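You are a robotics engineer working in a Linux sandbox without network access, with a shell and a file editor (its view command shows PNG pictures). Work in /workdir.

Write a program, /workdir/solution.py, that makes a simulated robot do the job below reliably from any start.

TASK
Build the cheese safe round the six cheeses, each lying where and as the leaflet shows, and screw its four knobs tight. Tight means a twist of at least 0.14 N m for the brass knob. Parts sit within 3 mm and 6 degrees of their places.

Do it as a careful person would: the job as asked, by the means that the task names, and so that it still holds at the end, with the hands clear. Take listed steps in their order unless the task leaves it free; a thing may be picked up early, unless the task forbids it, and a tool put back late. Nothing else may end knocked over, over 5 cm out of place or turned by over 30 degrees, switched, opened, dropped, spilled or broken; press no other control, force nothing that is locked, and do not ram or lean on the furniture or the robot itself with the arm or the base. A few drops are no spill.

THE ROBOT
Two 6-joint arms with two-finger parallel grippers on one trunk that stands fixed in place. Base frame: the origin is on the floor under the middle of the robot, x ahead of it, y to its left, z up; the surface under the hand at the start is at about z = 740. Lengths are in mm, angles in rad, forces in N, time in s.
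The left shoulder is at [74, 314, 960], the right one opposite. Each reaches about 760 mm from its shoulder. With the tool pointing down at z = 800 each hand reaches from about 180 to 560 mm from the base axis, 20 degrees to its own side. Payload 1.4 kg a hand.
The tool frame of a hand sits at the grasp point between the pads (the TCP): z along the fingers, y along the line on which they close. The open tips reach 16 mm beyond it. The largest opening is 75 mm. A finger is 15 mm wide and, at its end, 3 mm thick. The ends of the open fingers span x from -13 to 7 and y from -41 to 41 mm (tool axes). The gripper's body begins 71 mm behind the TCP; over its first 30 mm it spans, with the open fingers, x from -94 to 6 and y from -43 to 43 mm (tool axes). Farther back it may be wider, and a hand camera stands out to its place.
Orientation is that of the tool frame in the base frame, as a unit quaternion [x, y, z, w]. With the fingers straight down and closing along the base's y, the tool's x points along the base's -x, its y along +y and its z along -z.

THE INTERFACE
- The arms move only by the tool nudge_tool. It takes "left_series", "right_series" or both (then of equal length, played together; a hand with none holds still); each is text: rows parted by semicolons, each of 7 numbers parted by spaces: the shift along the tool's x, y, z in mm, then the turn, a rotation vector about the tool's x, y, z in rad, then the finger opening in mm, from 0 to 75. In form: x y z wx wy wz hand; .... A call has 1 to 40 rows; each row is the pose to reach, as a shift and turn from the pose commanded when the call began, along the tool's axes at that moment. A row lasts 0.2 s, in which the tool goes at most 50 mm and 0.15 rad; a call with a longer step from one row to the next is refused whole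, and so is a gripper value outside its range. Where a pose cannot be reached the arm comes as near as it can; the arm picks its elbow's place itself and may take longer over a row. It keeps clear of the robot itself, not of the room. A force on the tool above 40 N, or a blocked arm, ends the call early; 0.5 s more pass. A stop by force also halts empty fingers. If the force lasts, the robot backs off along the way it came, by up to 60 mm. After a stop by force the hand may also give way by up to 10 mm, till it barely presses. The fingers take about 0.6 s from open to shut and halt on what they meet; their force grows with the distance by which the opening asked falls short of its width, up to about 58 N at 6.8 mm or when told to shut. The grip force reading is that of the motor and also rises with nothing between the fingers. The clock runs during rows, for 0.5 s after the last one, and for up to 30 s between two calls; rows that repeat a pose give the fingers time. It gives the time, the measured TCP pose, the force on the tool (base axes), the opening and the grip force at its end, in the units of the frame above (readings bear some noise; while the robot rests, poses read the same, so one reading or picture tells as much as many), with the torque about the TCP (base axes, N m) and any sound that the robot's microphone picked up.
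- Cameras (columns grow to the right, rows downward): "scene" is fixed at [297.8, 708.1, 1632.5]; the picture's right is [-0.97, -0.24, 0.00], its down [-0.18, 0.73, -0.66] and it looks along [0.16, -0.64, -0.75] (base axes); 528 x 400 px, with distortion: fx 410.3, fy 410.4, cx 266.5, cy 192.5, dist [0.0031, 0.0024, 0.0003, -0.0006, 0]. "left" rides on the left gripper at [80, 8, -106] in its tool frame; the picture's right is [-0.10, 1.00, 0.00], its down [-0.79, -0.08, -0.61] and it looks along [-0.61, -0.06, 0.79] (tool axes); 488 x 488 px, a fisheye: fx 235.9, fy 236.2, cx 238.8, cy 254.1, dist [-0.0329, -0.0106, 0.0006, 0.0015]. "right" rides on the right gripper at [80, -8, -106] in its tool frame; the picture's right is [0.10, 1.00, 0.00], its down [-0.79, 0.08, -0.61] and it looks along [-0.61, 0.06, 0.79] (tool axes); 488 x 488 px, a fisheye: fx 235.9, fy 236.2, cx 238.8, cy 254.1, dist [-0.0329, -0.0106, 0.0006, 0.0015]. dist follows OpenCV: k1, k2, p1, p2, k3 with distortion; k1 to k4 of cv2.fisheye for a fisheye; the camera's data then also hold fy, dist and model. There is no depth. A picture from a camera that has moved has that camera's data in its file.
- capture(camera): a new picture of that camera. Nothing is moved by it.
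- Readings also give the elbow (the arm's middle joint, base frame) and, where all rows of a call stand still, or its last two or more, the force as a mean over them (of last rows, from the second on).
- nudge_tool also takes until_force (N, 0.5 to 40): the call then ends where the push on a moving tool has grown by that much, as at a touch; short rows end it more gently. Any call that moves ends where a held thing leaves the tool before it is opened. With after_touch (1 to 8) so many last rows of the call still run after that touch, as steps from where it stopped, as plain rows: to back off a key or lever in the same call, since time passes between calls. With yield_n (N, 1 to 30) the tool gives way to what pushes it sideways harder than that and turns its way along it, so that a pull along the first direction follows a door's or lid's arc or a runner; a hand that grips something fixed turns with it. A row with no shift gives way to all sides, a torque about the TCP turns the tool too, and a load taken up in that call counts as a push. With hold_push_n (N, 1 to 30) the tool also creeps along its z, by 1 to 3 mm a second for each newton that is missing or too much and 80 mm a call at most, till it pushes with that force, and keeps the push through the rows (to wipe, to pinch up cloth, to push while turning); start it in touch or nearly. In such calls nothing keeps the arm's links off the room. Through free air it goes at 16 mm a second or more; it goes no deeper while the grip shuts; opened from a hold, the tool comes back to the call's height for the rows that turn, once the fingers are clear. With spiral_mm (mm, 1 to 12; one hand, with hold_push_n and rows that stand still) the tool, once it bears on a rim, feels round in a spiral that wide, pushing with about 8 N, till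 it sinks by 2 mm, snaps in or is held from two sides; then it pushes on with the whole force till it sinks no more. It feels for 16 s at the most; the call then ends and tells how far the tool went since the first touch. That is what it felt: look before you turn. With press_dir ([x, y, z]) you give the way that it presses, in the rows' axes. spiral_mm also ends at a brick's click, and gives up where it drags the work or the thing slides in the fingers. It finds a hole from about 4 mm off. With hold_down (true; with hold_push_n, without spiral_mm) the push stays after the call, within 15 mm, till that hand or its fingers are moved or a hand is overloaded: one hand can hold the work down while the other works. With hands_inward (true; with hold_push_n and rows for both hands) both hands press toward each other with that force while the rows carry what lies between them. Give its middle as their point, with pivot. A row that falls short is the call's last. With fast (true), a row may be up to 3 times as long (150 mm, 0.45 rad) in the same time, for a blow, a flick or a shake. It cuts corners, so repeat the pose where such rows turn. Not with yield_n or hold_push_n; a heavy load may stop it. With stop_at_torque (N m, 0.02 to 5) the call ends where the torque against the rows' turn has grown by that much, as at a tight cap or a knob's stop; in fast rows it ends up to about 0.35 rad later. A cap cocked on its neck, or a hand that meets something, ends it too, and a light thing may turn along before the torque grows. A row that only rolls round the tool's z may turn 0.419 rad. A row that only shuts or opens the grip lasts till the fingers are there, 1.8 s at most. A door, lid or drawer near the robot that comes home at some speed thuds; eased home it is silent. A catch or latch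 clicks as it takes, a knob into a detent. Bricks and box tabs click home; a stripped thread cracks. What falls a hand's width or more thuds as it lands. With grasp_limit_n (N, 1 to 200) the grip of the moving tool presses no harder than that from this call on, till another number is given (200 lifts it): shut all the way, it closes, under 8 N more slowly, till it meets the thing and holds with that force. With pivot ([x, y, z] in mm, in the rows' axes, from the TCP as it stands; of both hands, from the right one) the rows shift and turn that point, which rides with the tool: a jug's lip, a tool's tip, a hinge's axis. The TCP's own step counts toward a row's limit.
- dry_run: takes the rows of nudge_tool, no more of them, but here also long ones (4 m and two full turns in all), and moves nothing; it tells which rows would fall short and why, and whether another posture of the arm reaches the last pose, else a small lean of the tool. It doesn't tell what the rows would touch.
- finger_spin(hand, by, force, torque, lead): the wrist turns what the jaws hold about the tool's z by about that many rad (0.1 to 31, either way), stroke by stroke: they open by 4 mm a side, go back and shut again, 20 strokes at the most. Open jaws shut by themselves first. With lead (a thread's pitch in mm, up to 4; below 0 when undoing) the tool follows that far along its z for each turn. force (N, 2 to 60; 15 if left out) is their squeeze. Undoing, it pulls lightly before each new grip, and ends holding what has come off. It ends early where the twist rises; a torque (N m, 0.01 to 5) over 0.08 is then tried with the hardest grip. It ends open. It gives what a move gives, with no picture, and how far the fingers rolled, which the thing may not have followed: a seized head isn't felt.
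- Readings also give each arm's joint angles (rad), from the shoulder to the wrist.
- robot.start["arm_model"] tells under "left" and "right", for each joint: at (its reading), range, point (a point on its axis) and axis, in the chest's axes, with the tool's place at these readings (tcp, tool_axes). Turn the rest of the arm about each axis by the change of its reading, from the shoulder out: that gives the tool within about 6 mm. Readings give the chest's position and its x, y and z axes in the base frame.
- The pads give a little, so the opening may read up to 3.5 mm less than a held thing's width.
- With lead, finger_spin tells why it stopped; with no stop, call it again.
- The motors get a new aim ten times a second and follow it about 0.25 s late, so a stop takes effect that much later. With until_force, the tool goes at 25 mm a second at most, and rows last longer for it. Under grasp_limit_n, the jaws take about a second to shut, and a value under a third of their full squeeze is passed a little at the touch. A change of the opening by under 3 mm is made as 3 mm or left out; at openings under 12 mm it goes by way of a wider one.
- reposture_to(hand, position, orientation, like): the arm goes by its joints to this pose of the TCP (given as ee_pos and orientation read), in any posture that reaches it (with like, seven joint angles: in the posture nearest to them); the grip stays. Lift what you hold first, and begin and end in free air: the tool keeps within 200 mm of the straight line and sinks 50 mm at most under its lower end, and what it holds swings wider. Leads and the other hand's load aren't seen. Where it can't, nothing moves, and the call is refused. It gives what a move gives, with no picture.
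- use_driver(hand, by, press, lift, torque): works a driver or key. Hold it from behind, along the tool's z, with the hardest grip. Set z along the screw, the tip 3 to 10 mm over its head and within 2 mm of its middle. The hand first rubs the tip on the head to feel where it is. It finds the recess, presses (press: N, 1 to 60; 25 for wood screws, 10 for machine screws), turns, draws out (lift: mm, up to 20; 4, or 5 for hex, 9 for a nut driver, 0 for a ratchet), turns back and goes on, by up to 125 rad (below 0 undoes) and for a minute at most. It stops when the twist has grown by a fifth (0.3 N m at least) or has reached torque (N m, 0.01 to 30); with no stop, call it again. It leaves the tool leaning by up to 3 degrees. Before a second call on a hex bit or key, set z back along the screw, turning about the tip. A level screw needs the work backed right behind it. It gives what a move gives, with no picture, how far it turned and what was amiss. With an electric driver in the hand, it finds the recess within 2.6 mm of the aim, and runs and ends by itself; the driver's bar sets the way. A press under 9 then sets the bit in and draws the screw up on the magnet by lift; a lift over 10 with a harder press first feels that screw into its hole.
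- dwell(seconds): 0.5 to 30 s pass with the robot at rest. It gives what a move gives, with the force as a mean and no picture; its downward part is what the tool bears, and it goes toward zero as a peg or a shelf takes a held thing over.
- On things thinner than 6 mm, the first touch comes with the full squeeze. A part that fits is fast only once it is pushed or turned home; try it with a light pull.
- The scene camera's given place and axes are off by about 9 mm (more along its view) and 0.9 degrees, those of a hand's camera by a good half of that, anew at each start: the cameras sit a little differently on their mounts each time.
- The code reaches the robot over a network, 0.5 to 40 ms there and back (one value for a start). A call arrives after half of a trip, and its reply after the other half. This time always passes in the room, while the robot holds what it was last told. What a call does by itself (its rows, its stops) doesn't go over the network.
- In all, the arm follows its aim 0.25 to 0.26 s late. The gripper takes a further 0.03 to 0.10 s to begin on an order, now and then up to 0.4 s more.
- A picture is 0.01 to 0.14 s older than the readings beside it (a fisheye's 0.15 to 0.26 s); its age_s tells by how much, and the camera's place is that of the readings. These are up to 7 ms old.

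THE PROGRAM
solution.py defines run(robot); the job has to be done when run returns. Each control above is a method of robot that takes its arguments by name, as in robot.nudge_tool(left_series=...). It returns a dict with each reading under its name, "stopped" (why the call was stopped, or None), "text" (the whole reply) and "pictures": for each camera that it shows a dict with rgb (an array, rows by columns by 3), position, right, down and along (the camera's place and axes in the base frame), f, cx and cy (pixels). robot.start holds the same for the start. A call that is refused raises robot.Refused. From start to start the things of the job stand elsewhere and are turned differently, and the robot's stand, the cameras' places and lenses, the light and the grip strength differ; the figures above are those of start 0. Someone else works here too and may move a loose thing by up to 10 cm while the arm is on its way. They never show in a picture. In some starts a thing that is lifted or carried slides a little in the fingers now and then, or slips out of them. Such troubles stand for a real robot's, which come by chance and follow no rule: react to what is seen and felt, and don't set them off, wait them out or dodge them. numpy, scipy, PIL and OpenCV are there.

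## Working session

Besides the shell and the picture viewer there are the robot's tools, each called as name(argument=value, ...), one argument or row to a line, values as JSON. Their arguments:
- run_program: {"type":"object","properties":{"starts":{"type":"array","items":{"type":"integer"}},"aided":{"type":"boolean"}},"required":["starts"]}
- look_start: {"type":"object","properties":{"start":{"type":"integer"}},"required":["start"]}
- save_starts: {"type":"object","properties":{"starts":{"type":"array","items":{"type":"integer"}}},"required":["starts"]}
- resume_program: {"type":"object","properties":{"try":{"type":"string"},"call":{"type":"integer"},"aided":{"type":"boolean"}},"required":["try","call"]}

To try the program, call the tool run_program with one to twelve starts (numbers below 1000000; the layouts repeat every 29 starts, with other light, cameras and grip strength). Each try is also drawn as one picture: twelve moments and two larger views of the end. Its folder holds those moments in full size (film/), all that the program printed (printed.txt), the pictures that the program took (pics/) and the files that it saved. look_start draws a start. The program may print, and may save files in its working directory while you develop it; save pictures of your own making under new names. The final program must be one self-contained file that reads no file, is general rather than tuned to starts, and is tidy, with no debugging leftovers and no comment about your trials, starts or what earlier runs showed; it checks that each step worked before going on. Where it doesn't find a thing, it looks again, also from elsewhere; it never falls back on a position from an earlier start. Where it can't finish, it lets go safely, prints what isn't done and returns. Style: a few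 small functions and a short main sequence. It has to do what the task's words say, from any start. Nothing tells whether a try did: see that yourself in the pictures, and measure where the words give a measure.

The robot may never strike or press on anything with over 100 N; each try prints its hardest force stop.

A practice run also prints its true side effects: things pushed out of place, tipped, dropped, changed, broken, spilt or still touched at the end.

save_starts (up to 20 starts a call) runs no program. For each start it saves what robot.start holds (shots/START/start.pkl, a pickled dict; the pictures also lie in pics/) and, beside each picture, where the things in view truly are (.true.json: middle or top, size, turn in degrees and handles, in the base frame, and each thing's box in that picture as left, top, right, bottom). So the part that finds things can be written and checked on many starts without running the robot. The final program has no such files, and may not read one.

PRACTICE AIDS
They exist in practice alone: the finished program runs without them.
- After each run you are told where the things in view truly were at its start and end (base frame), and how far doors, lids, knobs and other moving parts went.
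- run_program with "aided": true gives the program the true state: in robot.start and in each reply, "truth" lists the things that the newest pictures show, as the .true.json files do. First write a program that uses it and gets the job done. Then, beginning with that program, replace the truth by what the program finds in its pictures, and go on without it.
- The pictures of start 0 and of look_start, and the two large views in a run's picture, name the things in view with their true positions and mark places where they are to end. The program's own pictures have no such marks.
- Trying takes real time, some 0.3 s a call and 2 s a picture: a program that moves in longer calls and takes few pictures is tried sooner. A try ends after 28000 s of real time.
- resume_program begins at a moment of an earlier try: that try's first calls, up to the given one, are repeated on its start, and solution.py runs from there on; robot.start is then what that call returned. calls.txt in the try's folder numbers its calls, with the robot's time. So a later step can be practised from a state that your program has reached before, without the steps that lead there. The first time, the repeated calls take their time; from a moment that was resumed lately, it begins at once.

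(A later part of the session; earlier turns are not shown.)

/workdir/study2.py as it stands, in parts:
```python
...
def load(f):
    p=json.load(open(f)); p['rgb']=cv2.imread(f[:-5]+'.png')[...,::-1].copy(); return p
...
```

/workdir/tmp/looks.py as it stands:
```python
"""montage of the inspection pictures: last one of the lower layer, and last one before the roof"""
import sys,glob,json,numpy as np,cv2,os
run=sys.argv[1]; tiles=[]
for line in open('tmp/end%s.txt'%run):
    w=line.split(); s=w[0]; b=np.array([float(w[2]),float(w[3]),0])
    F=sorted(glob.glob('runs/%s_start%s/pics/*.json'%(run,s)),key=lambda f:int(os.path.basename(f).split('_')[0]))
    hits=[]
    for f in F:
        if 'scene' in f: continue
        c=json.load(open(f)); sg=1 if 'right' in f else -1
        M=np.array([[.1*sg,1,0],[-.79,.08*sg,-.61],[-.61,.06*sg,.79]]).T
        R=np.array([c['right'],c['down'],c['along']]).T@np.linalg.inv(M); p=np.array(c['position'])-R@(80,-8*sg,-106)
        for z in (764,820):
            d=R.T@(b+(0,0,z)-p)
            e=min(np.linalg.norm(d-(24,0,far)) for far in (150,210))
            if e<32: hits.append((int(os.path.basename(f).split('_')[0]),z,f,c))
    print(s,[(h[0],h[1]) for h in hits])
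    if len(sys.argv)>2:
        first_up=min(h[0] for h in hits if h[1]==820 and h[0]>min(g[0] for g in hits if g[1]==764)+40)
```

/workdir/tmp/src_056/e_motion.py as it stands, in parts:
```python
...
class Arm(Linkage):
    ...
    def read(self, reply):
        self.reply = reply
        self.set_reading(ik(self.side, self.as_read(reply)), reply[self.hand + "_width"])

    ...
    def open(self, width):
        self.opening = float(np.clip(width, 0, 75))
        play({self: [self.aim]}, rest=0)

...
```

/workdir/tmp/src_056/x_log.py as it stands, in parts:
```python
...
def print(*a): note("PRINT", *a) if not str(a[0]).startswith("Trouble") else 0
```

```bash
cd /workdir && export OMP_NUM_THREADS=1; python - <<'EOF'
import re
s=open('tmp/looks.py').read()
s=s[:s.index("    print(s,")]+'''    H={h[0]:h for h in hits}; N=sorted(H); pairs=[(a,c) for a,c in zip(N,N[1:]) if c-a<=3]
    def tile(f,c,z,label):
        R=np.array([c['right'],c['down'],c['along']]); eye=np.array(c['position']); a=b+(0,0,z)-eye; d=np.linalg.norm(a); a/=d
        r=np.cross(a,(0,0,1)); r/=np.linalg.norm(r); dn=np.cross(a,r)
        u,v=np.meshgrid(np.linspace(-150,150,300),np.linspace(-120,120,240))
        P=(a*d+u[...,None]*r+v[...,None]*dn)@R.T
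        K=np.array([[c['f'],0,c['cx']],[0,c['fy'],c['cy']],[0,0,1]])
        q=cv2.fisheye.projectPoints(P.reshape(-1,1,3),np.zeros(3),np.zeros(3),K,np.array(c['dist']))[0].reshape(240,300,2).astype(np.float32)
        im=cv2.remap(cv2.imread(f.replace('.json','.png')),q[...,0],q[...,1],cv2.INTER_CUBIC)
        cv2.putText(im,label,(3,14),0,0.5,(0,255,255),1); return im
    tiles+= [tile(*H[pairs[0][0]][2:],775,'%s #%d'%(s,pairs[0][0])),tile(*H[pairs[-1][0]][2:],840,'#%d'%pairs[-1][0])]
while len(tiles)%6: tiles.append(0*tiles[0])
cv2.imwrite('tmp/m.png',np.vstack([np.hstack(tiles[i:i+6]) for i in range(0,len(tiles),6)]))
'''
open('tmp/looks.py','w').write(s)
EOF
python tmp/looks.py 057
```

```text
(no output)
```

View /workdir/tmp/m.png

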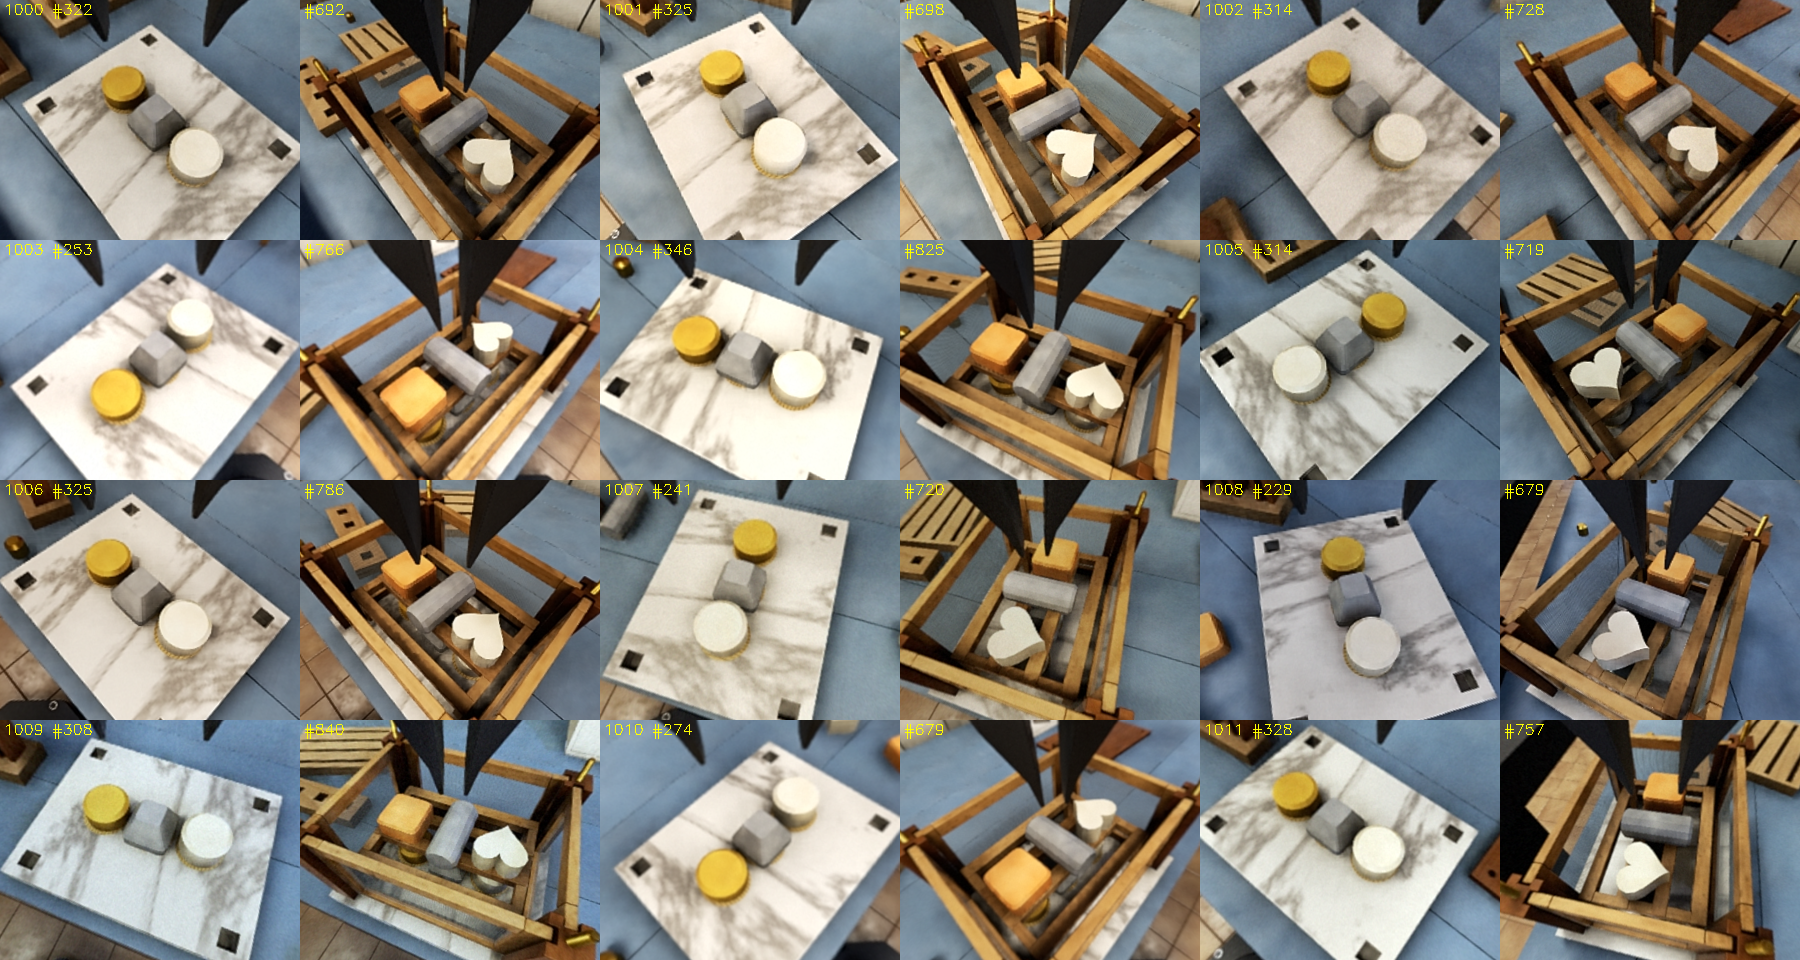

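```bash
cd /workdir && ls tmp/*.png pics | tr '\n' ' ' | cut -c1-1500; echo; wc notes.txt; grep -n "TURNS" solution.py | head -5 | cut -c1-200
```

```text
tmp/a.png tmp/b.png tmp/m.png tmp/m1.png tmp/m2.png  pics: 

0 0 0 notes.txt
724:TURNS = {"knob": 12, "white": 12, "yellow": 12, "square": 4, "pyramid": 4, "heart": 1, "post": 1}  # else two look alike
725:NEAR_TURNS = {"post": 4, "post rack": 2, "panel rack": 2}  # so many turns look nearly alike
881:        folds = 1 if fall[0] % 180 else TURNS.get(thing.kind, 2)
1001:    n = NEAR_TURNS.get(thing.kind, 0)
1295:    for (edge, tilt), (lean, depth), turn in itertools.product(edges, leans, HALF_TURNS):
```

View /workdir/runs/057_start1004/film.png

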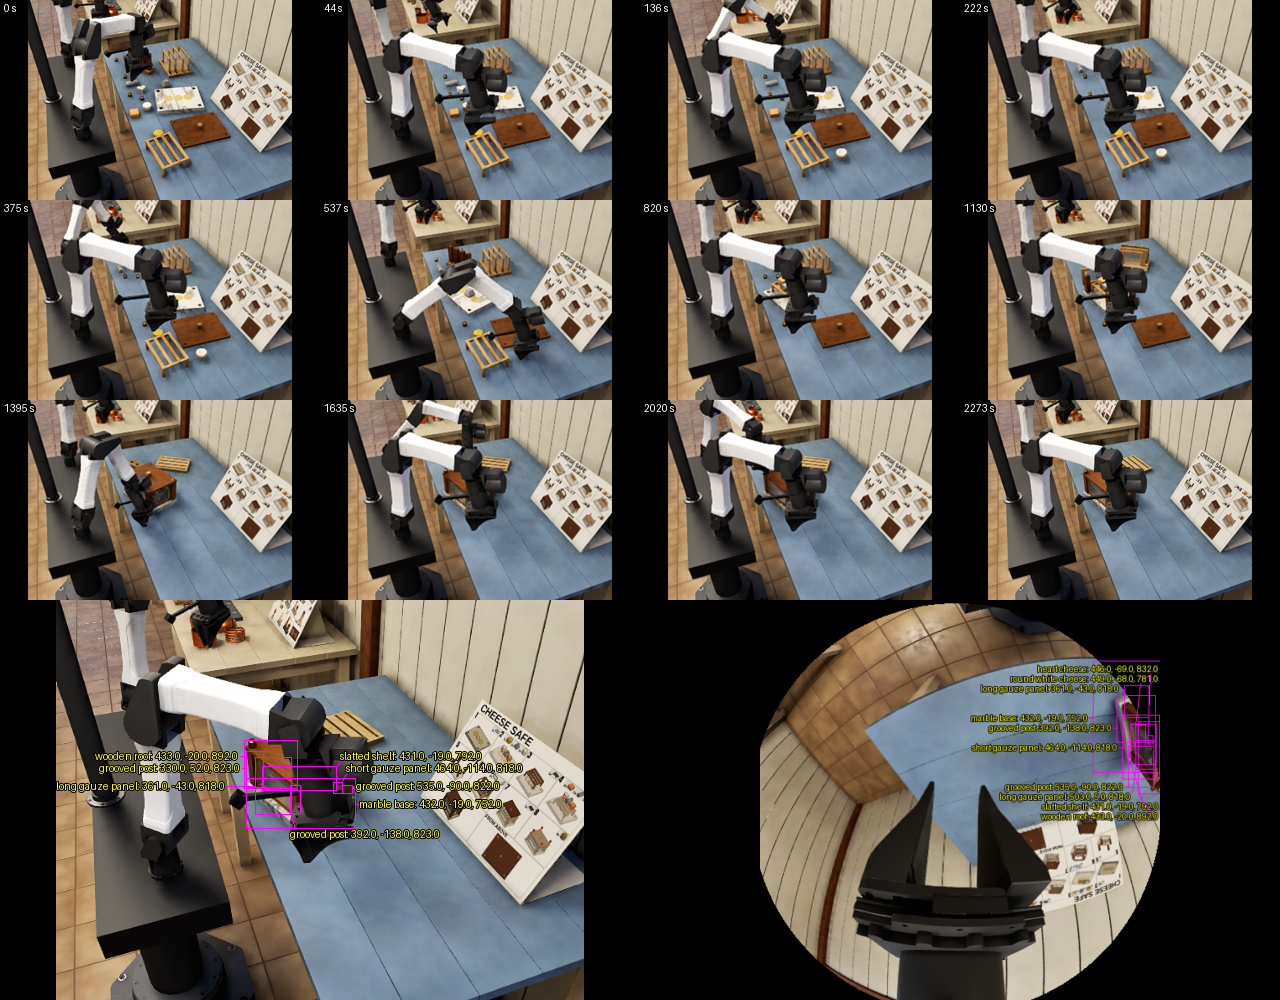

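```bash
cd /workdir && export OMP_NUM_THREADS=1; python - <<'EOF'
import glob,os,cv2,json,numpy as np
tiles=[]
for s in (1004,1005,1007,1009,1010):
    F=sorted(glob.glob('runs/057_start%d/pics/*.png'%s),key=lambda f:int(os.path.basename(f).split('_')[0]))
    N=[int(os.path.basename(f).split('_')[0]) for f in F]+[sum(1 for _ in open('runs/057_start%d/calls.txt'%s))]
    gaps=[i for i in range(len(F)) if N[i+1]-N[i]>35]
    print(s,[(N[i],N[i+1]-N[i]) for i in gaps], N[-6:])
    for i in (gaps[-1]-1,gaps[-1]):
        im=cv2.imread(F[i])[60:420,40:448].copy(); cv2.putText(im,'%d #%d'%(s,N[i]),(3,14),0,0.5,(0,255,255),1); tiles.append(im)
while len(tiles)%4: tiles.append(0*tiles[0])
cv2.imwrite('tmp/m1.png',np.vstack([np.hstack(tiles[i:i+4]) for i in range(0,len(tiles),4)]))
# leaflet: start 1008, middle (700,-470,873)
L=np.array([700,-470,873.]); best=[]
for f in glob.glob('runs/057_start1008/pics/*right.json'):
    c=json.load(open(f)); d=L-c['position']; best.append((np.linalg.norm(d)/max(1e-3,d@c['along']/np.linalg.norm(d)),f))
print(sorted(best)[:3])
EOF
ls runs | head -8; ls runs/00[12]*/ | head -40 | tr '\n' ' '
```

```text
1004 [(976, 62), (1041, 82), (1127, 54), (1184, 54)] [1181, 1184, 1238, 1240, 1262, 1202]
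1005 [(861, 53), (917, 95), (1015, 55)] [917, 1012, 1015, 1070, 1072, 1085]
1007 [(877, 55), (935, 58), (995, 78), (1076, 54)] [1073, 1076, 1130, 1132, 1155, 1095]
1009 [(989, 78), (1070, 59), (1132, 54)] [1070, 1129, 1132, 1186, 1189, 1178]
1010 [(838, 55), (895, 71), (969, 54)] [895, 966, 969, 1023, 1027, 1024]
[(np.float64(436.51637566446834), 'runs/057_start1008/pics/014_right.json'), (np.float64(545.6165193880174), 'runs/057_start1008/pics/016_right.json'), (np.float64(557.9120095664613), 'runs/057_start1008/pics/011_right.json')]
002_start1
004_start2
005_start2
006_start4
007_start4
008_start4
009_start4
010_start5
pics 
```

View /workdir/tmp/m1.png

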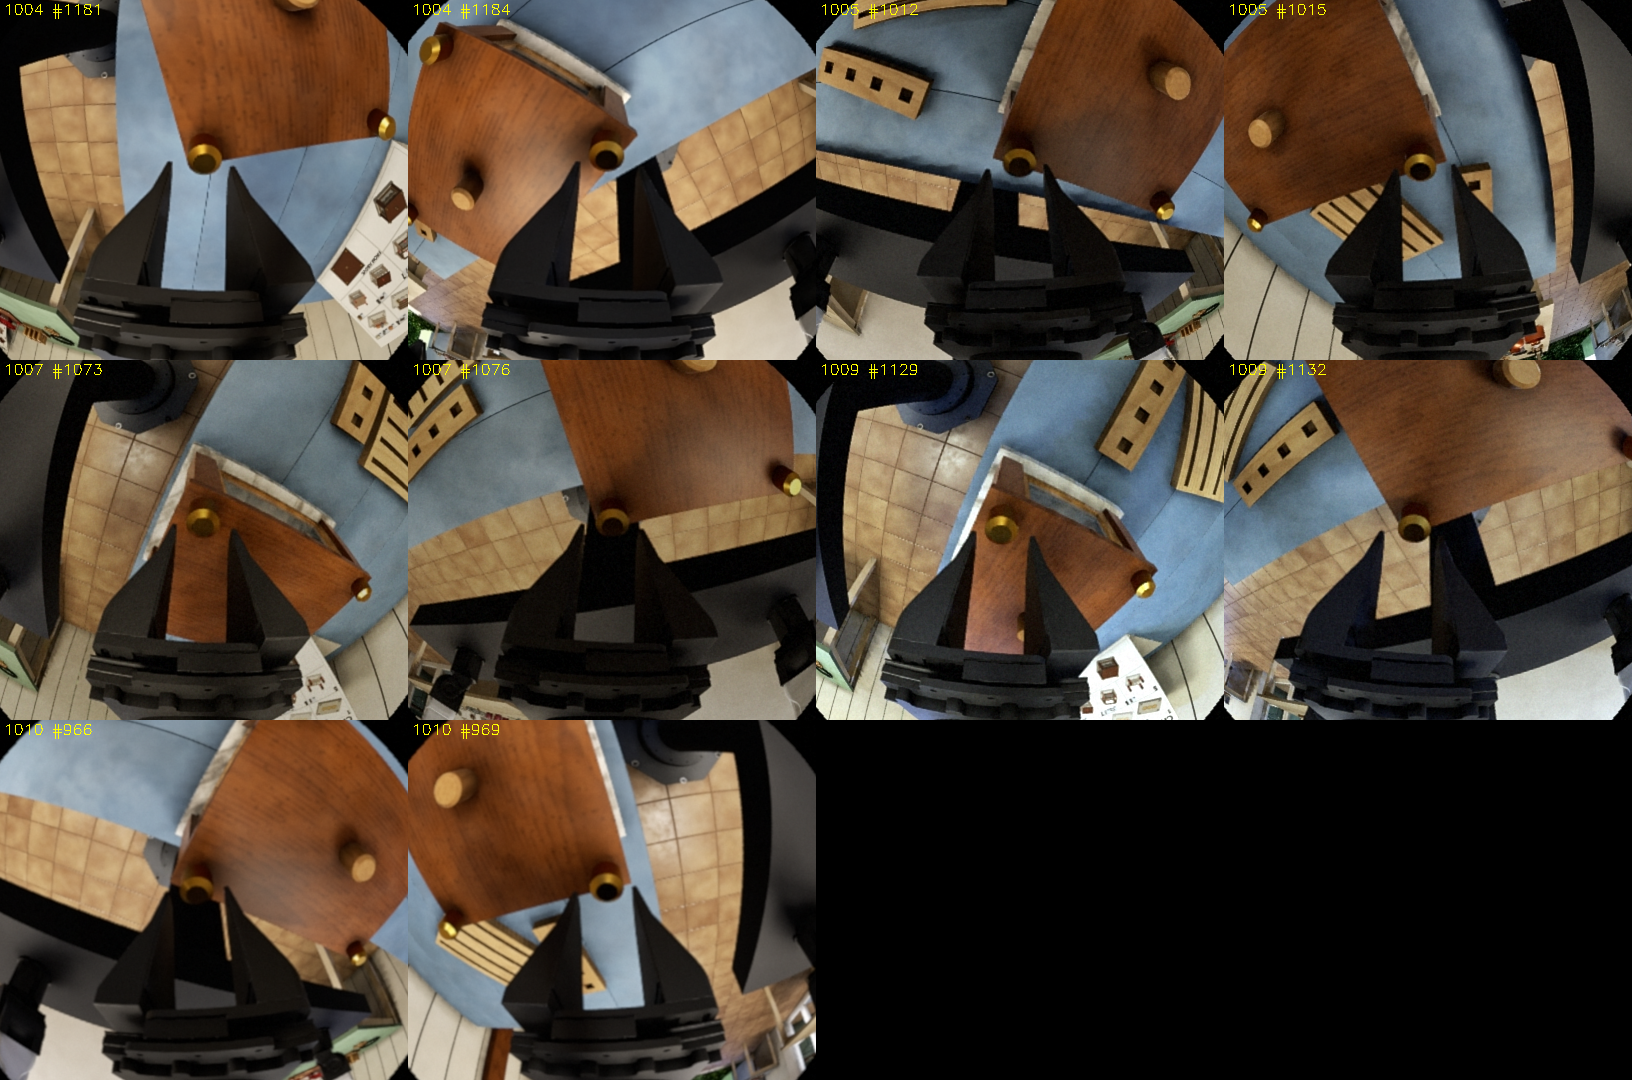

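```bash
cd /workdir && ls runs/002_start1/pics | tr '\n' ' '; ls runs/004_start2 | tr '\n' ' '; find . -iname "*leaf*" | head; ls old | head -20 | tr '\n' ' '; for f in runs/002_start1/pics/*.json; do python -c "
import json,sys; c=json.load(open('$f')); print('$f'[-15:],c['position'],c['along'])"; done | head -20
```

```text
000_scene.png calls.txt film.png log.pkl printed.txt solution.py src_031 src_035 src_036 src_042 x Traceback (most recent call last):
  File "<string>", line 2, in <module>
    import json,sys; c=json.load(open('runs/002_start1/pics/*.json')); print('runs/002_start1/pics/*.json'[-15:],c['position'],c['along'])
                                 ~~~~^^^^^^^^^^^^^^^^^^^^^^^^^^^^^^^
FileNotFoundError: [Errno 2] No such file or directory: 'runs/002_start1/pics/*.json'
```

```bash
cd /workdir && export OMP_NUM_THREADS=1; cat > tmp/leaf.py <<'EOF'
import glob,os,cv2,json,numpy as np
def pin(f,target,half=(330,260),k=2.0):
    c=json.load(open(f)); R=np.array([c['right'],c['down'],c['along']]); a=target-np.array(c['position']); d=np.linalg.norm(a); a/=d
    r=np.cross(a,(0,0,1)); r/=np.linalg.norm(r); dn=np.cross(a,r)
    u,v=np.meshgrid(np.arange(-half[0],half[0],1/k),np.arange(-half[1],half[1],1/k))
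    P=(a*d+u[...,None]*r+v[...,None]*dn)@R.T
    th=np.arctan2(np.hypot(P[...,0],P[...,1]),P[...,2]); D=c['dist']; rr=th*(1+D[0]*th**2+D[1]*th**4+D[2]*th**6+D[3]*th**8)/np.hypot(P[...,0],P[...,1])
    return cv2.remap(cv2.imread(f.replace('.json','.png')),(c['f']*rr*P[...,0]+c['cx']).astype('f4'),(c['fy']*rr*P[...,1]+c['cy']).astype('f4'),cv2.INTER_CUBIC)
def cands(s,L,n):
    b=[]
    for f in glob.glob('runs/057_start%d/pics/*right.json'%s):
        c=json.load(open(f)); d=L-c['position']; b.append((np.linalg.norm(d)/max(1e-3,d@c['along']/np.linalg.norm(d))**.5,f))
    return [f for _,f in sorted(b)[:n]]
if __name__=='__main__':
    L=np.array([700,-470,873.])
    cv2.imwrite('tmp/m.png',np.hstack([pin(f,L,(260,220),1.6) for f in cands(1008,L,2)]))
EOF
python tmp/leaf.py
```

```text
(no output)
```

View /workdir/tmp/m.png

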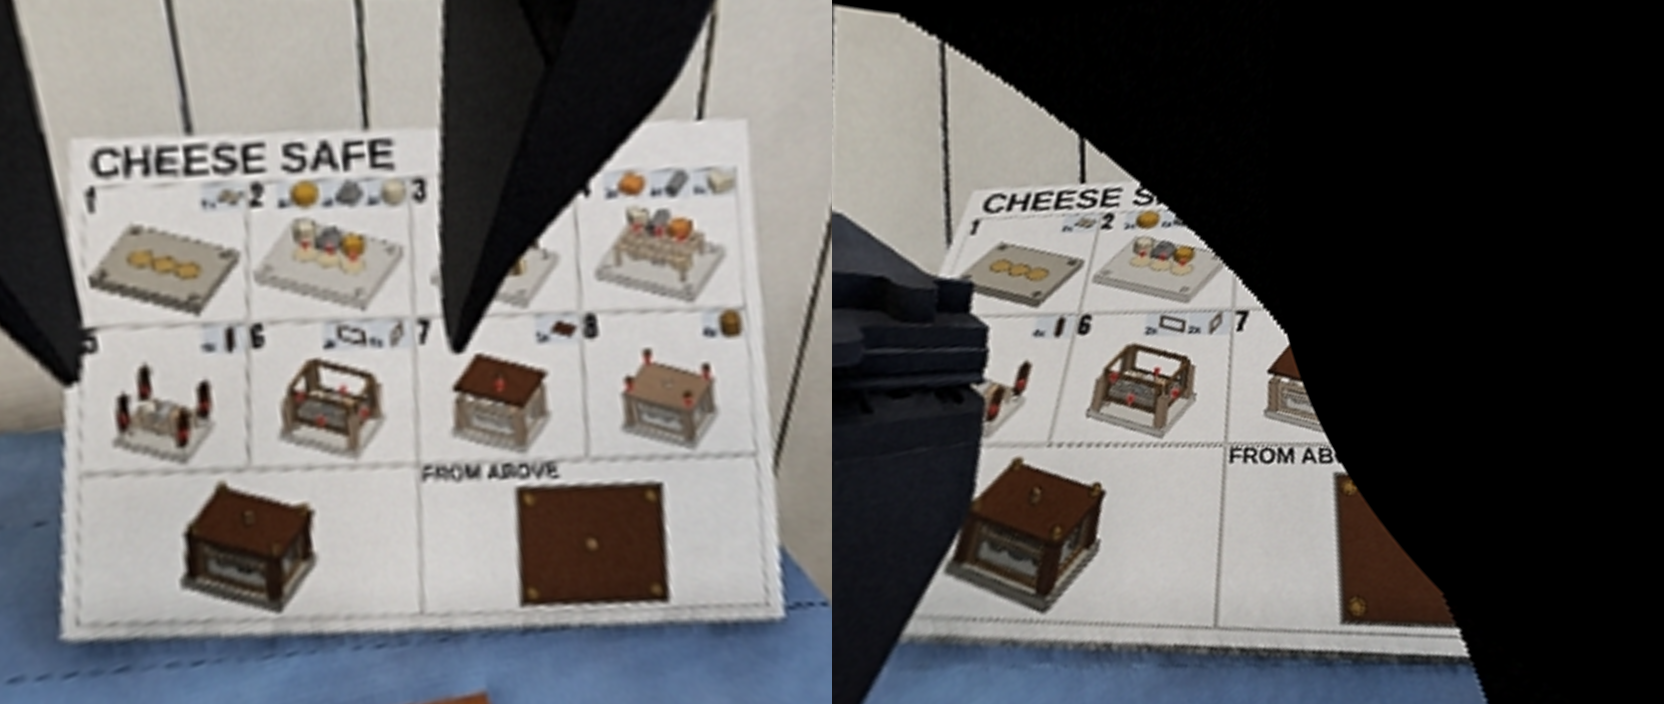

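```bash
cd /workdir && export OMP_NUM_THREADS=1; cat > tmp/leaf2.py <<'EOF'
import sys; sys.path.insert(0,'tmp')
from leaf import *
ref=cv2.imread('tmp/m.png')[:, :832]
H=cv2.getPerspectiveTransform(np.float32([(70,138),(745,120),(783,617),(60,640)]),np.float32([(0,0),(700,0),(700,500),(0,500)]))
ref=cv2.warpPerspective(ref,H,(700,500)); sift=cv2.SIFT_create(); k0,d0=sift.detectAndCompute(ref,None); tiles=[]
for s in range(1000,1012):
    L=np.array([800,-430,873.]); best=(0,None)
    for f in cands(s,L,8):
        im=pin(f,L,(420,300),1.5); k,d=sift.detectAndCompute(im,None)
        if d is None or len(k)<10: continue
        m=[a for a,b in cv2.BFMatcher().knnMatch(d,d0,2) if a.distance<.8*b.distance]
        if len(m)<8: continue
        G,ok=cv2.findHomography(np.float32([k[a.queryIdx].pt for a in m]),np.float32([k0[a.trainIdx].pt for a in m]),cv2.RANSAC,4)
        if G is None or ok.sum()<15: continue
        w=cv2.warpPerspective(im,G,(700,200))[40:]; score=(w.min(2)>60).mean()+ok.sum()/3000
        if score>best[0]: best=(score,w)
    w=best[1].copy() if best[0] else np.zeros((160,700,3),'u1'); cv2.putText(w,str(s),(20,25),0,0.6,(0,0,255),2); tiles.append(w)
cv2.imwrite('tmp/m1.png',np.vstack([np.hstack(tiles[i:i+2]) for i in range(0,12,2)]))
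EOF
python tmp/leaf2.py; python - <<'EOF'
import glob,os,json,numpy as np
F=sorted(glob.glob('runs/057_start1002/pics/*.json'),key=lambda f:int(os.path.basename(f).split('_')[0]))
last=None;out=[]
for f in F:
    n=int(os.path.basename(f).split('_')[0]); c=json.load(open(f)); p=np.array(c['position'])
    if n>760 and (last is None or np.linalg.norm(p-last)>40): out.append('%s %s'%(os.path.basename(f)[:-5].replace('_right','r').replace('_left','l'),p.round().astype(int).tolist())); last=p
print('; '.join(out))
EOF
```

```text
761r [311, -95, 1013]; 763r [312, -315, 865]; 771r [361, -94, 1008]; 790l [256, 446, 872]; 802l [198, 319, 1036]; 804l [229, 133, 990]; 806l [232, 324, 953]; 808l [353, 215, 951]; 810l [247, 485, 880]; 813l [245, 160, 877]; 815l [304, 204, 888]; 825l [230, -129, 866]; 836l [240, 526, 875]; 847l [202, 404, 1036]; 850l [365, 240, 989]; 852l [230, 412, 932]; 854l [379, 352, 929]; 856l [256, 579, 904]; 858l [297, 266, 854]; 860l [328, 328, 866]; 868l [367, 149, 1003]; 887r [275, -418, 865]; 896r [165, -94, 1006]; 914r [235, -128, 868]; 927r [219, -230, 1039]; 929r [273, -404, 927]; 931r [248, -258, 931]; 934r [215, -61, 936]; 936r [293, -330, 853]; 938r [216, -61, 935]; 940r [258, -289, 847]; 948r [340, -32, 973]; 1383r [366, -289, 842]; 1385r [212, -289, 993]; 1387r [267, -66, 1042]; 1389r [274, -192, 934]; 1391r [400, -335, 853]; 1393r [367, -101, 957]; 1395r [233, -272, 855]; 1397r [376, -290, 846]; 1407r [335, -30, 974]; 1853r [347, -287, 844]; 1855r [223, -202, 1039]; 1857r [301, -412, 927]; 1859r [253, -191, 935]; 1861r [381, -332, 852]; 1863r [346, -100, 956]; 1865r [260, -310, 853]; 1867r [354, -154, 932]; 1883r [215, -297, 992]; 1885r [271, -76, 1042]; 1887r [272, -190, 935]; 1889r [399, -333, 851]; 1891r [366, -100, 955]; 1894r [231, -270, 853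]; 1896r [356, -101, 916]; 1915r [189, -224, 1040]; 1917r [183, -404, 930]; 1919r [225, -240, 936]; 1921r [253, -78, 935]; 1923r [333, -349, 854]; 1925r [385, -241, 929]; 1927r [208, -141, 891]; 1946r [205, -268, 1038]; 1948r [206, -92, 1041]; 1950r [230, -250, 935]; 1953r [260, -91, 934]; 1955r [341, -360, 853]; 1957r [363, -275, 927]; 1959r [318, -303, 867]; 1969r [185, -234, 1041]; 1971r [272, -391, 990]; 1973r [216, -222, 938]; 1975r [367, -280, 929]; 1977r [200, -91, 903]; 1979r [280, -363, 854]; 1981r [312, -305, 866]; 1989r [215, -17, 1010]; 2006r [237, 5, 1047]; 2009r [352, -94, 1038]; 2062r [384, 12, 1014]; 2064r [492, -184, 1008]; 2142l [520, 175, 1033]; 2144l [427, -5, 1027]; 2206l [338, 111, 1049]; 2209l [231, 14, 1045]
```

View /workdir/tmp/m1.png

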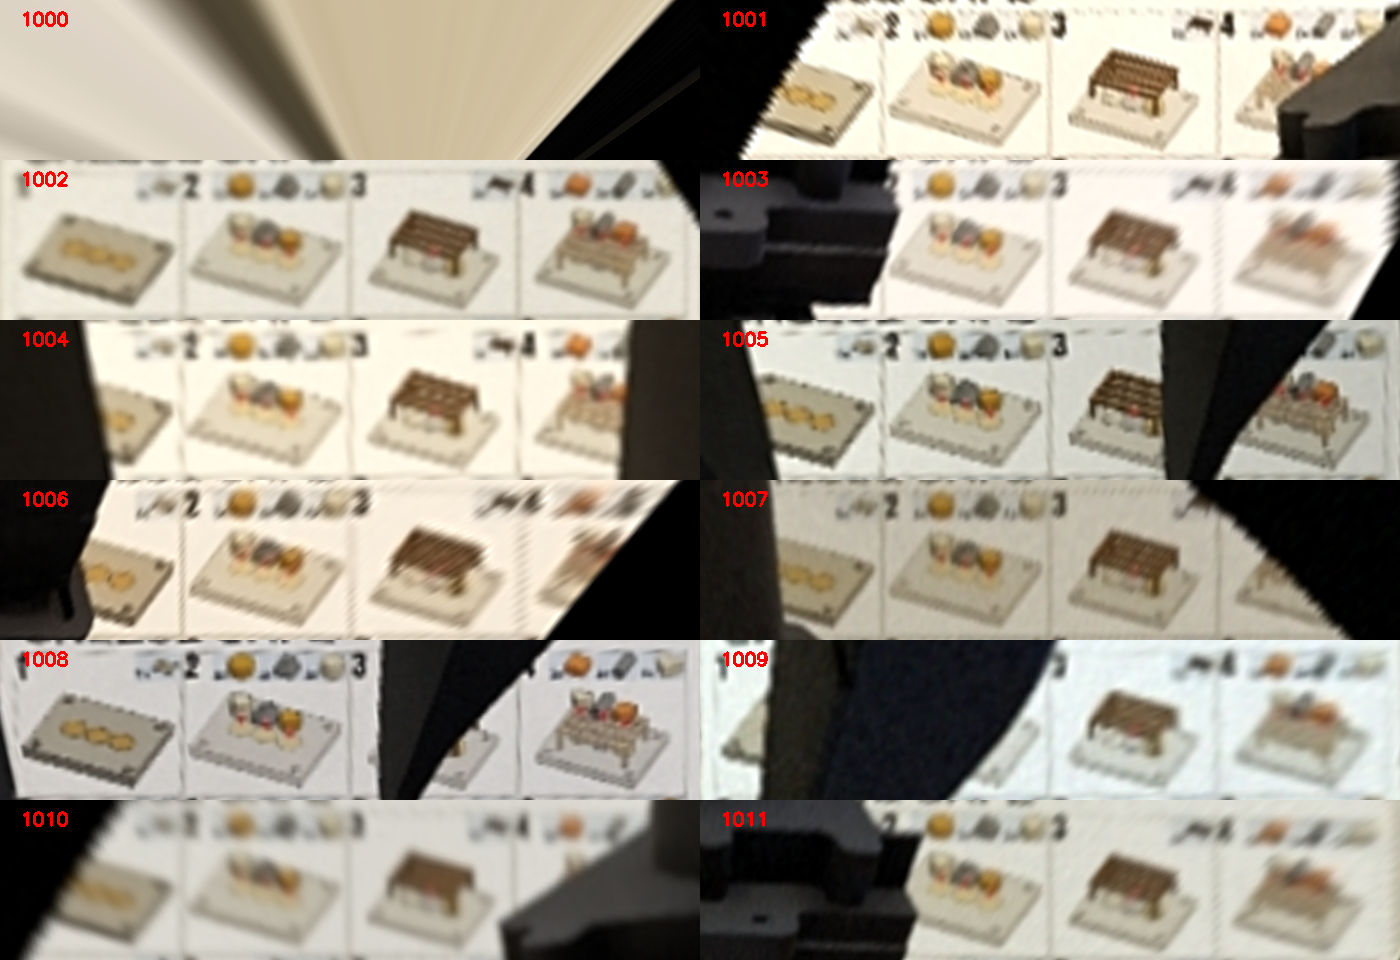

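```bash
cd /workdir && export OMP_NUM_THREADS=1; python - <<'EOF'
import glob,os,cv2,json,numpy as np
F={int(os.path.basename(f).split('_')[0]):f for f in glob.glob('runs/057_start1002/pics/*.png')}
print([n for n in sorted(F) if 910<n<1000],[n for n in sorted(F) if 1850<n<2006])
tiles=[]
for n in (914,929,931,934,936,940,948,950,1383,1389,1391,1395,1397,1407,1853,1859,1861,1865,1867,1887,1889,1894,1896,1919,1923,1927,1955,1959,1979,1981):
    n=min(F,key=lambda m:abs(m-n))
    im=cv2.resize(cv2.imread(F[n])[150:300,165:315],None,fx=2,fy=2,interpolation=cv2.INTER_CUBIC); cv2.putText(im,'#%d'%n,(3,14),0,0.5,(0,255,255),1); tiles.append(im)
cv2.imwrite('tmp/m1.png',np.vstack([np.hstack(tiles[i:i+6]) for i in range(0,len(tiles),6)]))
EOF
```

```text
[912, 914, 922, 927, 929, 931, 934, 936, 938, 940, 946, 948, 950, 957, 960, 962, 969, 972, 974, 981, 984, 986, 995, 998] [1853, 1855, 1857, 1859, 1861, 1863, 1865, 1867, 1875, 1883, 1885, 1887, 1889, 1891, 1894, 1896, 1904, 1915, 1917, 1919, 1921, 1923, 1925, 1927, 1935, 1946, 1948, 1950, 1953, 1955, 1957, 1959, 1969, 1971, 1973, 1975, 1977, 1979, 1981, 1987, 1989, 1991, 2004]
```

View /workdir/tmp/m1.png

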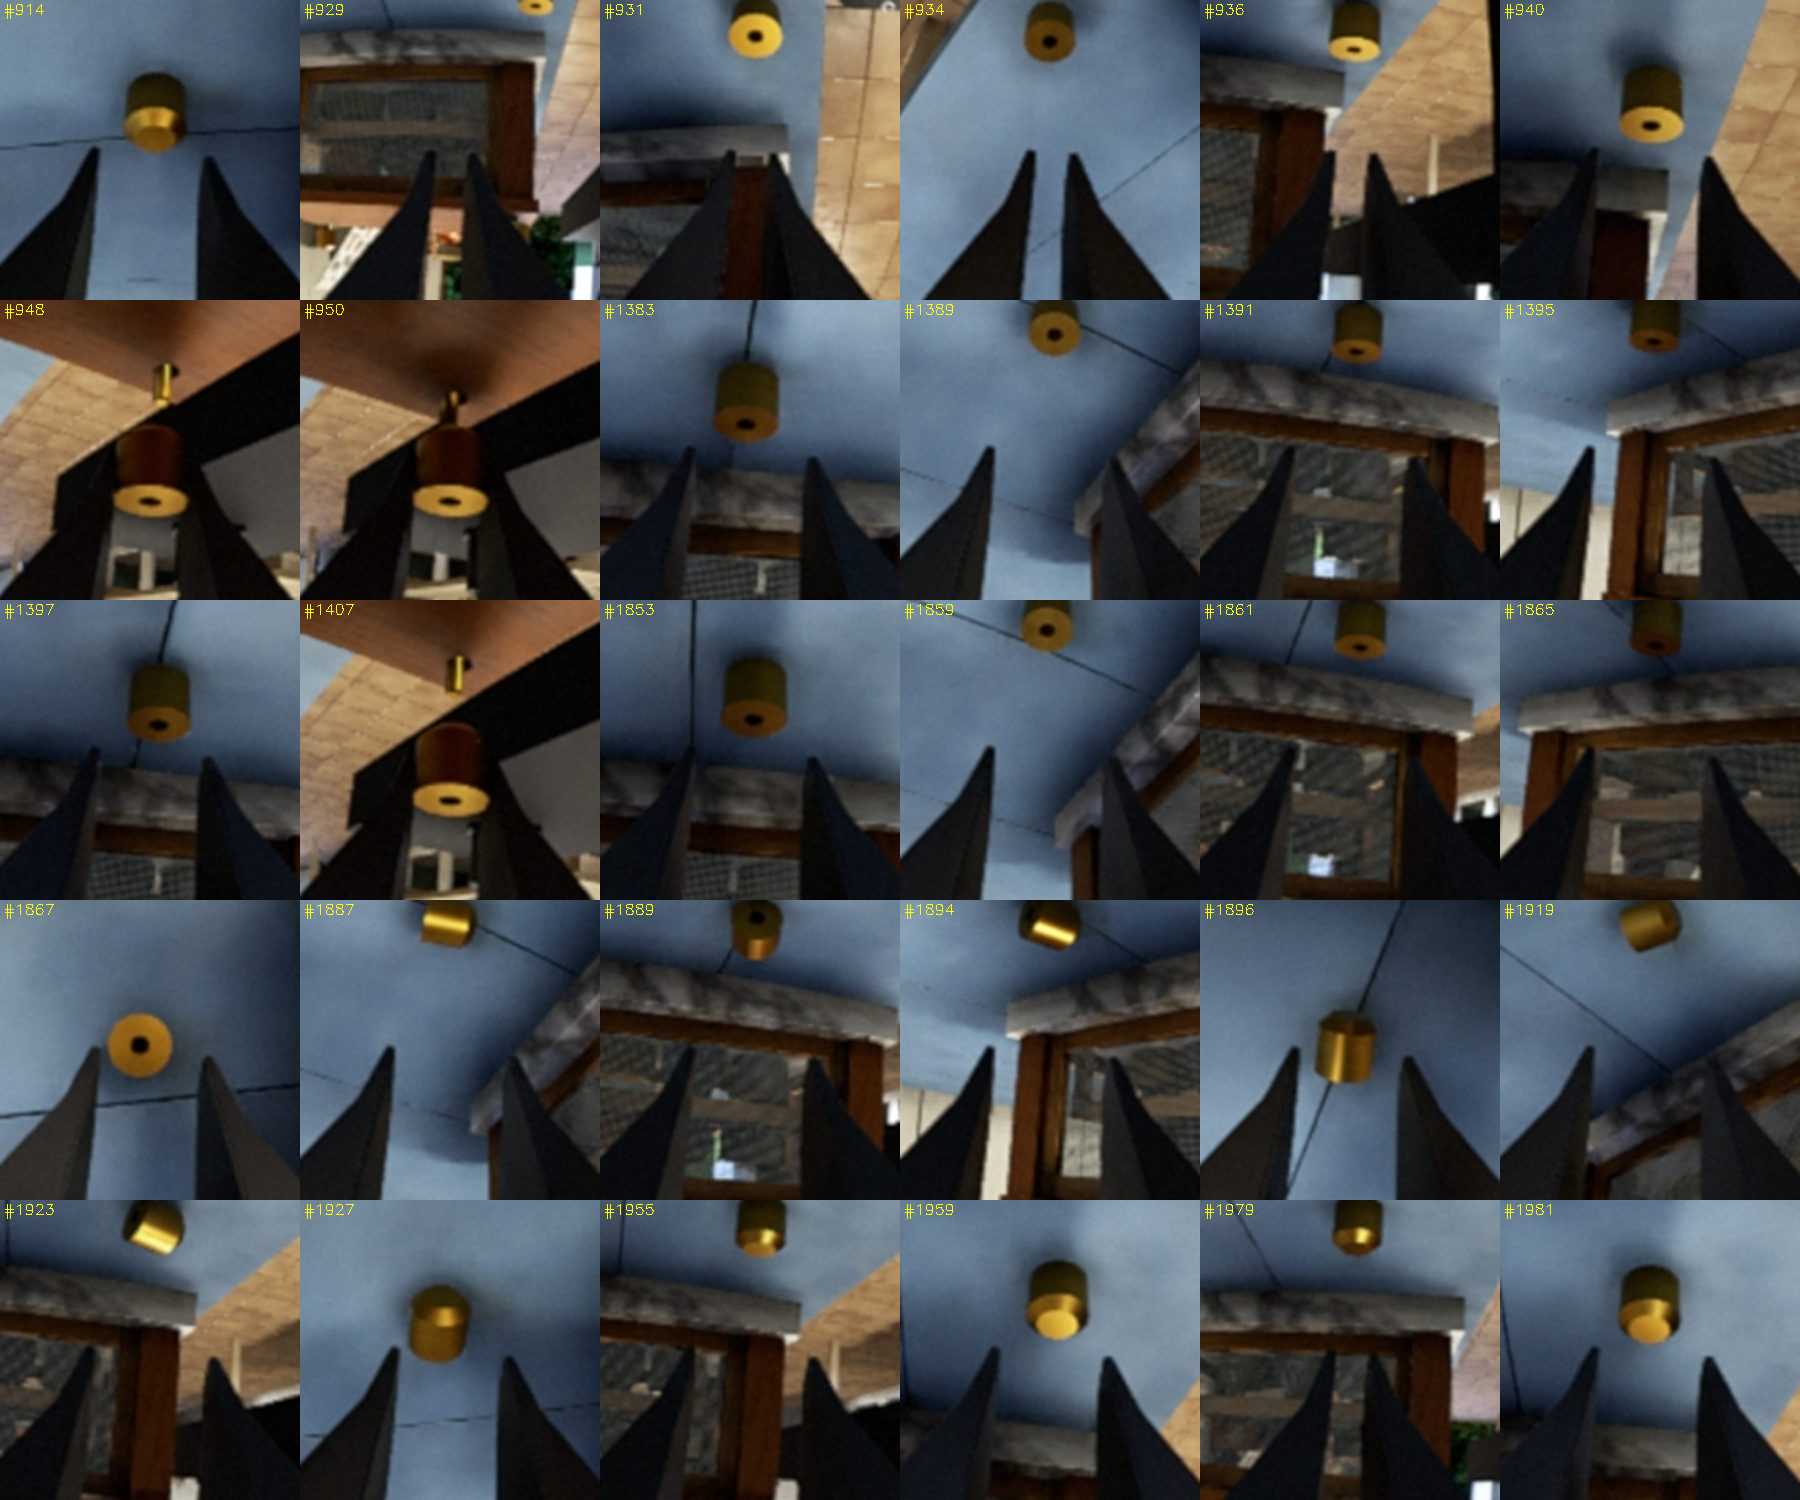

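```bash
cd /workdir && sed -n '/^def seats/,/^def observe/p' src/g_job.py; grep -n "knob" src/b_shapes.py src/c_belief.py src/d_find.py | cut -c1-220
```

```text
def seats(job, thing):
    """Where a thing belongs, as pairs of what it stands in and its pose there."""
    options = job.slots.get(thing, []) + [(job.base, T) for T in PLACES.get(thing.kind, [])]
    return [(parent, T) for parent, T in options if parent.known]


def adopt(job, thing):
    """Notes what a found thing stands on, if it is upright on the table, in its slot or about in its place."""
    for parent, seat in seats(job, thing) + [(None, flat(*thing.pose()[:2, 3], TABLE - thing.shape.low[2]))]:
        T = inv(parent.pose()) @ thing.pose() if parent else thing.pose()
        x, y, z = apply(inv(seat), T[:3, 3])
        lean = np.clip(T[2, 1], -0.13, 0.13) * (parent is job.rack)  # as far as a slot allows
        near = abs(x) < (30 if thing.kind in PANELS else 10) and abs(y) < 10 and -10 < z < 4
        if near and thing.tilt() < UPRIGHT + abs(lean) / 2:
            spot = seat if parent is job.base and thing.kind in PANELS else T  # the posts hide a panel's ends
            local = flat(*spot[:2, 3], seat[2, 3], yaw_of(T)) @ pose(R=rot(lean * EX))
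            return thing.put(parent, local, lying(1, 1.5))


def look_for(job, thing, spot, close):
    """Looks for a thing round a spot, from afar or from close by, and tells whether it was found."""
    def guesses(overhead, thing, count):
        former = [thing.pose()] * close + thing.trail + [parent.pose() @ T for parent, T in seats(job, thing)]
        far = np.where(job.table, np.linalg.norm(GRID - spot[:2], axis=2), np.inf)
        if thing.kind in PANELS:
            new = panel_guesses(thing, pictures, spot)
        elif thing.trail and thing.kind in PLACES:
            new = overhead.anywhere(thing, 4 if thing.kind == "knob" else 3, far < (60 if close else 280))
            if not close and np.allclose(spot[:2], thing.trail[-1][:2, 3]):  # it may lie on something of its own colour
                count, reach = (90, 85) if thing.kind in SMALL else (20, 200)
                new += overhead.anywhere(thing, count, (overhead.ground > TABLE) * np.exp(-(far / reach) ** 2))
        else:
            new = overhead.standing(thing, 30 if thing.kind in SMALL else count, table=far < (75 if close else 250))
        return new + [Guess(T, spread(3, 3, 2, 3, 3, 4), 0.03) for T in former]
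    pictures, far = [], 85 + thing.shape.size / 2 if close else 217
    jostled = [t for t in job.all(*PANELS) if t.parent is job.rack and job.rack.known and thing.kind in PANELS]
    for panel in jostled:
        panel.loosen(spread(2, 0, 0, 3, 0, 0))
    count = {"log": 5, "knob": 4}.get(thing.kind, 3) if close or thing.kind in PANELS else 2
    for picture in view(job, spot, count, far, 6 if thing.kind in SMALL else 2):
        fit(picture, picture.arm.parts + jostled + [t for t in job.on_table() if t is not thing])
        pictures.append(picture)
    checkpoint(job, "look#")
    find([thing], pictures, 0.5 if close else 0.35, guesses)
    snap(pictures[-1].recall(), [thing] * thing.known + pictures[-1].arm.parts) if pictures else 0
    job.catch_up()
    if pictures and not thing.known:  # something else may have been moved over it
        glance(job, pictures[-1])
    note("SEARCH", thing.kind, np.round(spot), "close" * close, *[brief(thing.pose()), thing.tilt() / DEG] * thing.known)
    return thing.known


def search(job, things):
    """Looks for missing things till one is found: where they were last, and then all over the table."""
    tops = heights(job.standing())
    last = [(thing, np.append(T[:2, 3], tops[cells(T[:3, 3])])) for thing in things for T in thing.trail[::-1]]
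    others = [(things[0], spot) for spot in np.array(SPOTS)]
    first = (last + others)[0][1]
    for thing, spot in last + sorted(others, key=lambda pair: np.linalg.norm(pair[1] - first)) + last:
        if look_for(job, thing, spot, False) and look_for(job, thing, thing.middle(), True):
            return adopt(job, thing)
    raise Hopeless("the %s is nowhere to be seen" % things[0].kind)


def match_up(picture, thing, *others, enough=0.68):
    """Fits things to a picture, allowing that the first has shifted; tells how well it and its riders matched."""
    arm, belief, group = picture.arm, thing.belief, thing.with_riders()
    loose = thing.parent if thing.kind in LIFT and isinstance(thing.parent, Frame) else thing
    sigma, jolts = lying(6, 4), np.random.default_rng(0).normal(size=(7, 6)) * np.c_[[0, 1, 1, 1, 2, 2, 2]]
    if thing is arm.held:
        swing, sink = np.r_[0 * EY, EY], np.r_[-(arm.pose() @ PADS)[2, :3], 0 * EY]
        sigma = spread(4, 0.3, 4, 0.5, 5, 0.5)
        jolts = [k * swing for k in (0, 1.5, -1.5, 3, -3, 5, -5)] + [k * sink for k in (2, 4, 6)]
    hidden = edges_in_view(picture, group) < (40 if thing.kind in PANELS else 15)
    tries = 1 if group[1:] else 11 if thing is arm.held and thing.kind in LIFT else 4  # before a fair match will do
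    mean, cov, results = belief.mean, belief.cov, []
    for jolt in (None, *jolts):
        belief.mean, belief.cov, start = mean, cov, 0 * mean
        if results:
            loose.loosen(sigma * np.maximum(1, np.abs(jolt)))
            belief.loosen(arm.slack, 2 * arm.SLACK * (thing is not arm.held))
            start[loose.index] = jolt * sigma
        scores = fit(picture, [thing, *others], 9 if results else 7, jolt=start)
        match = 0.5 if hidden else overall([scores[t] for t in group if t in scores])
        results.append((match - (0.12 if thing is arm.held else 0.08) * bool(results), belief.mean, belief.cov))
        if hidden or max(result[0] for result in results) > min(enough, 1 if len(results) < tries else 0.52):
            break
    match, belief.mean, belief.cov = max(results, key=lambda result: result[0])
    if match < 0.3:
        belief.mean, belief.cov = mean, cov
    note("  see", arm.hand, "%.2f:" % match, *["%s %.2f/%d" % (t.kind, *v) for t, v in scores.items()], "WIDE %.2f" % results[0][0] if match != results[0][0] else "", "HIDDEN" * bool(hidden))
    return match


def observe(arm, thing, *others):
src/b_shapes.py:141:def knob_shape():
src/b_shapes.py:191:    "shelf": shelf_shape(), "roof": roof_shape(), "knob": knob_shape(),
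src/b_shapes.py:198:SMALL = CHEESES + ("knob",)
src/d_find.py:7:TURNS = {"knob": 12, "white": 12, "yellow": 12, "square": 4, "pyramid": 4, "heart": 1, "post": 1}  # else two look alike
src/d_find.py:10:    "knob": [(90, 0), (135, 0), (180, 0)], "white": [(90, 0)], "yellow": [(90, 0)], "square": [(90, 0)],
```

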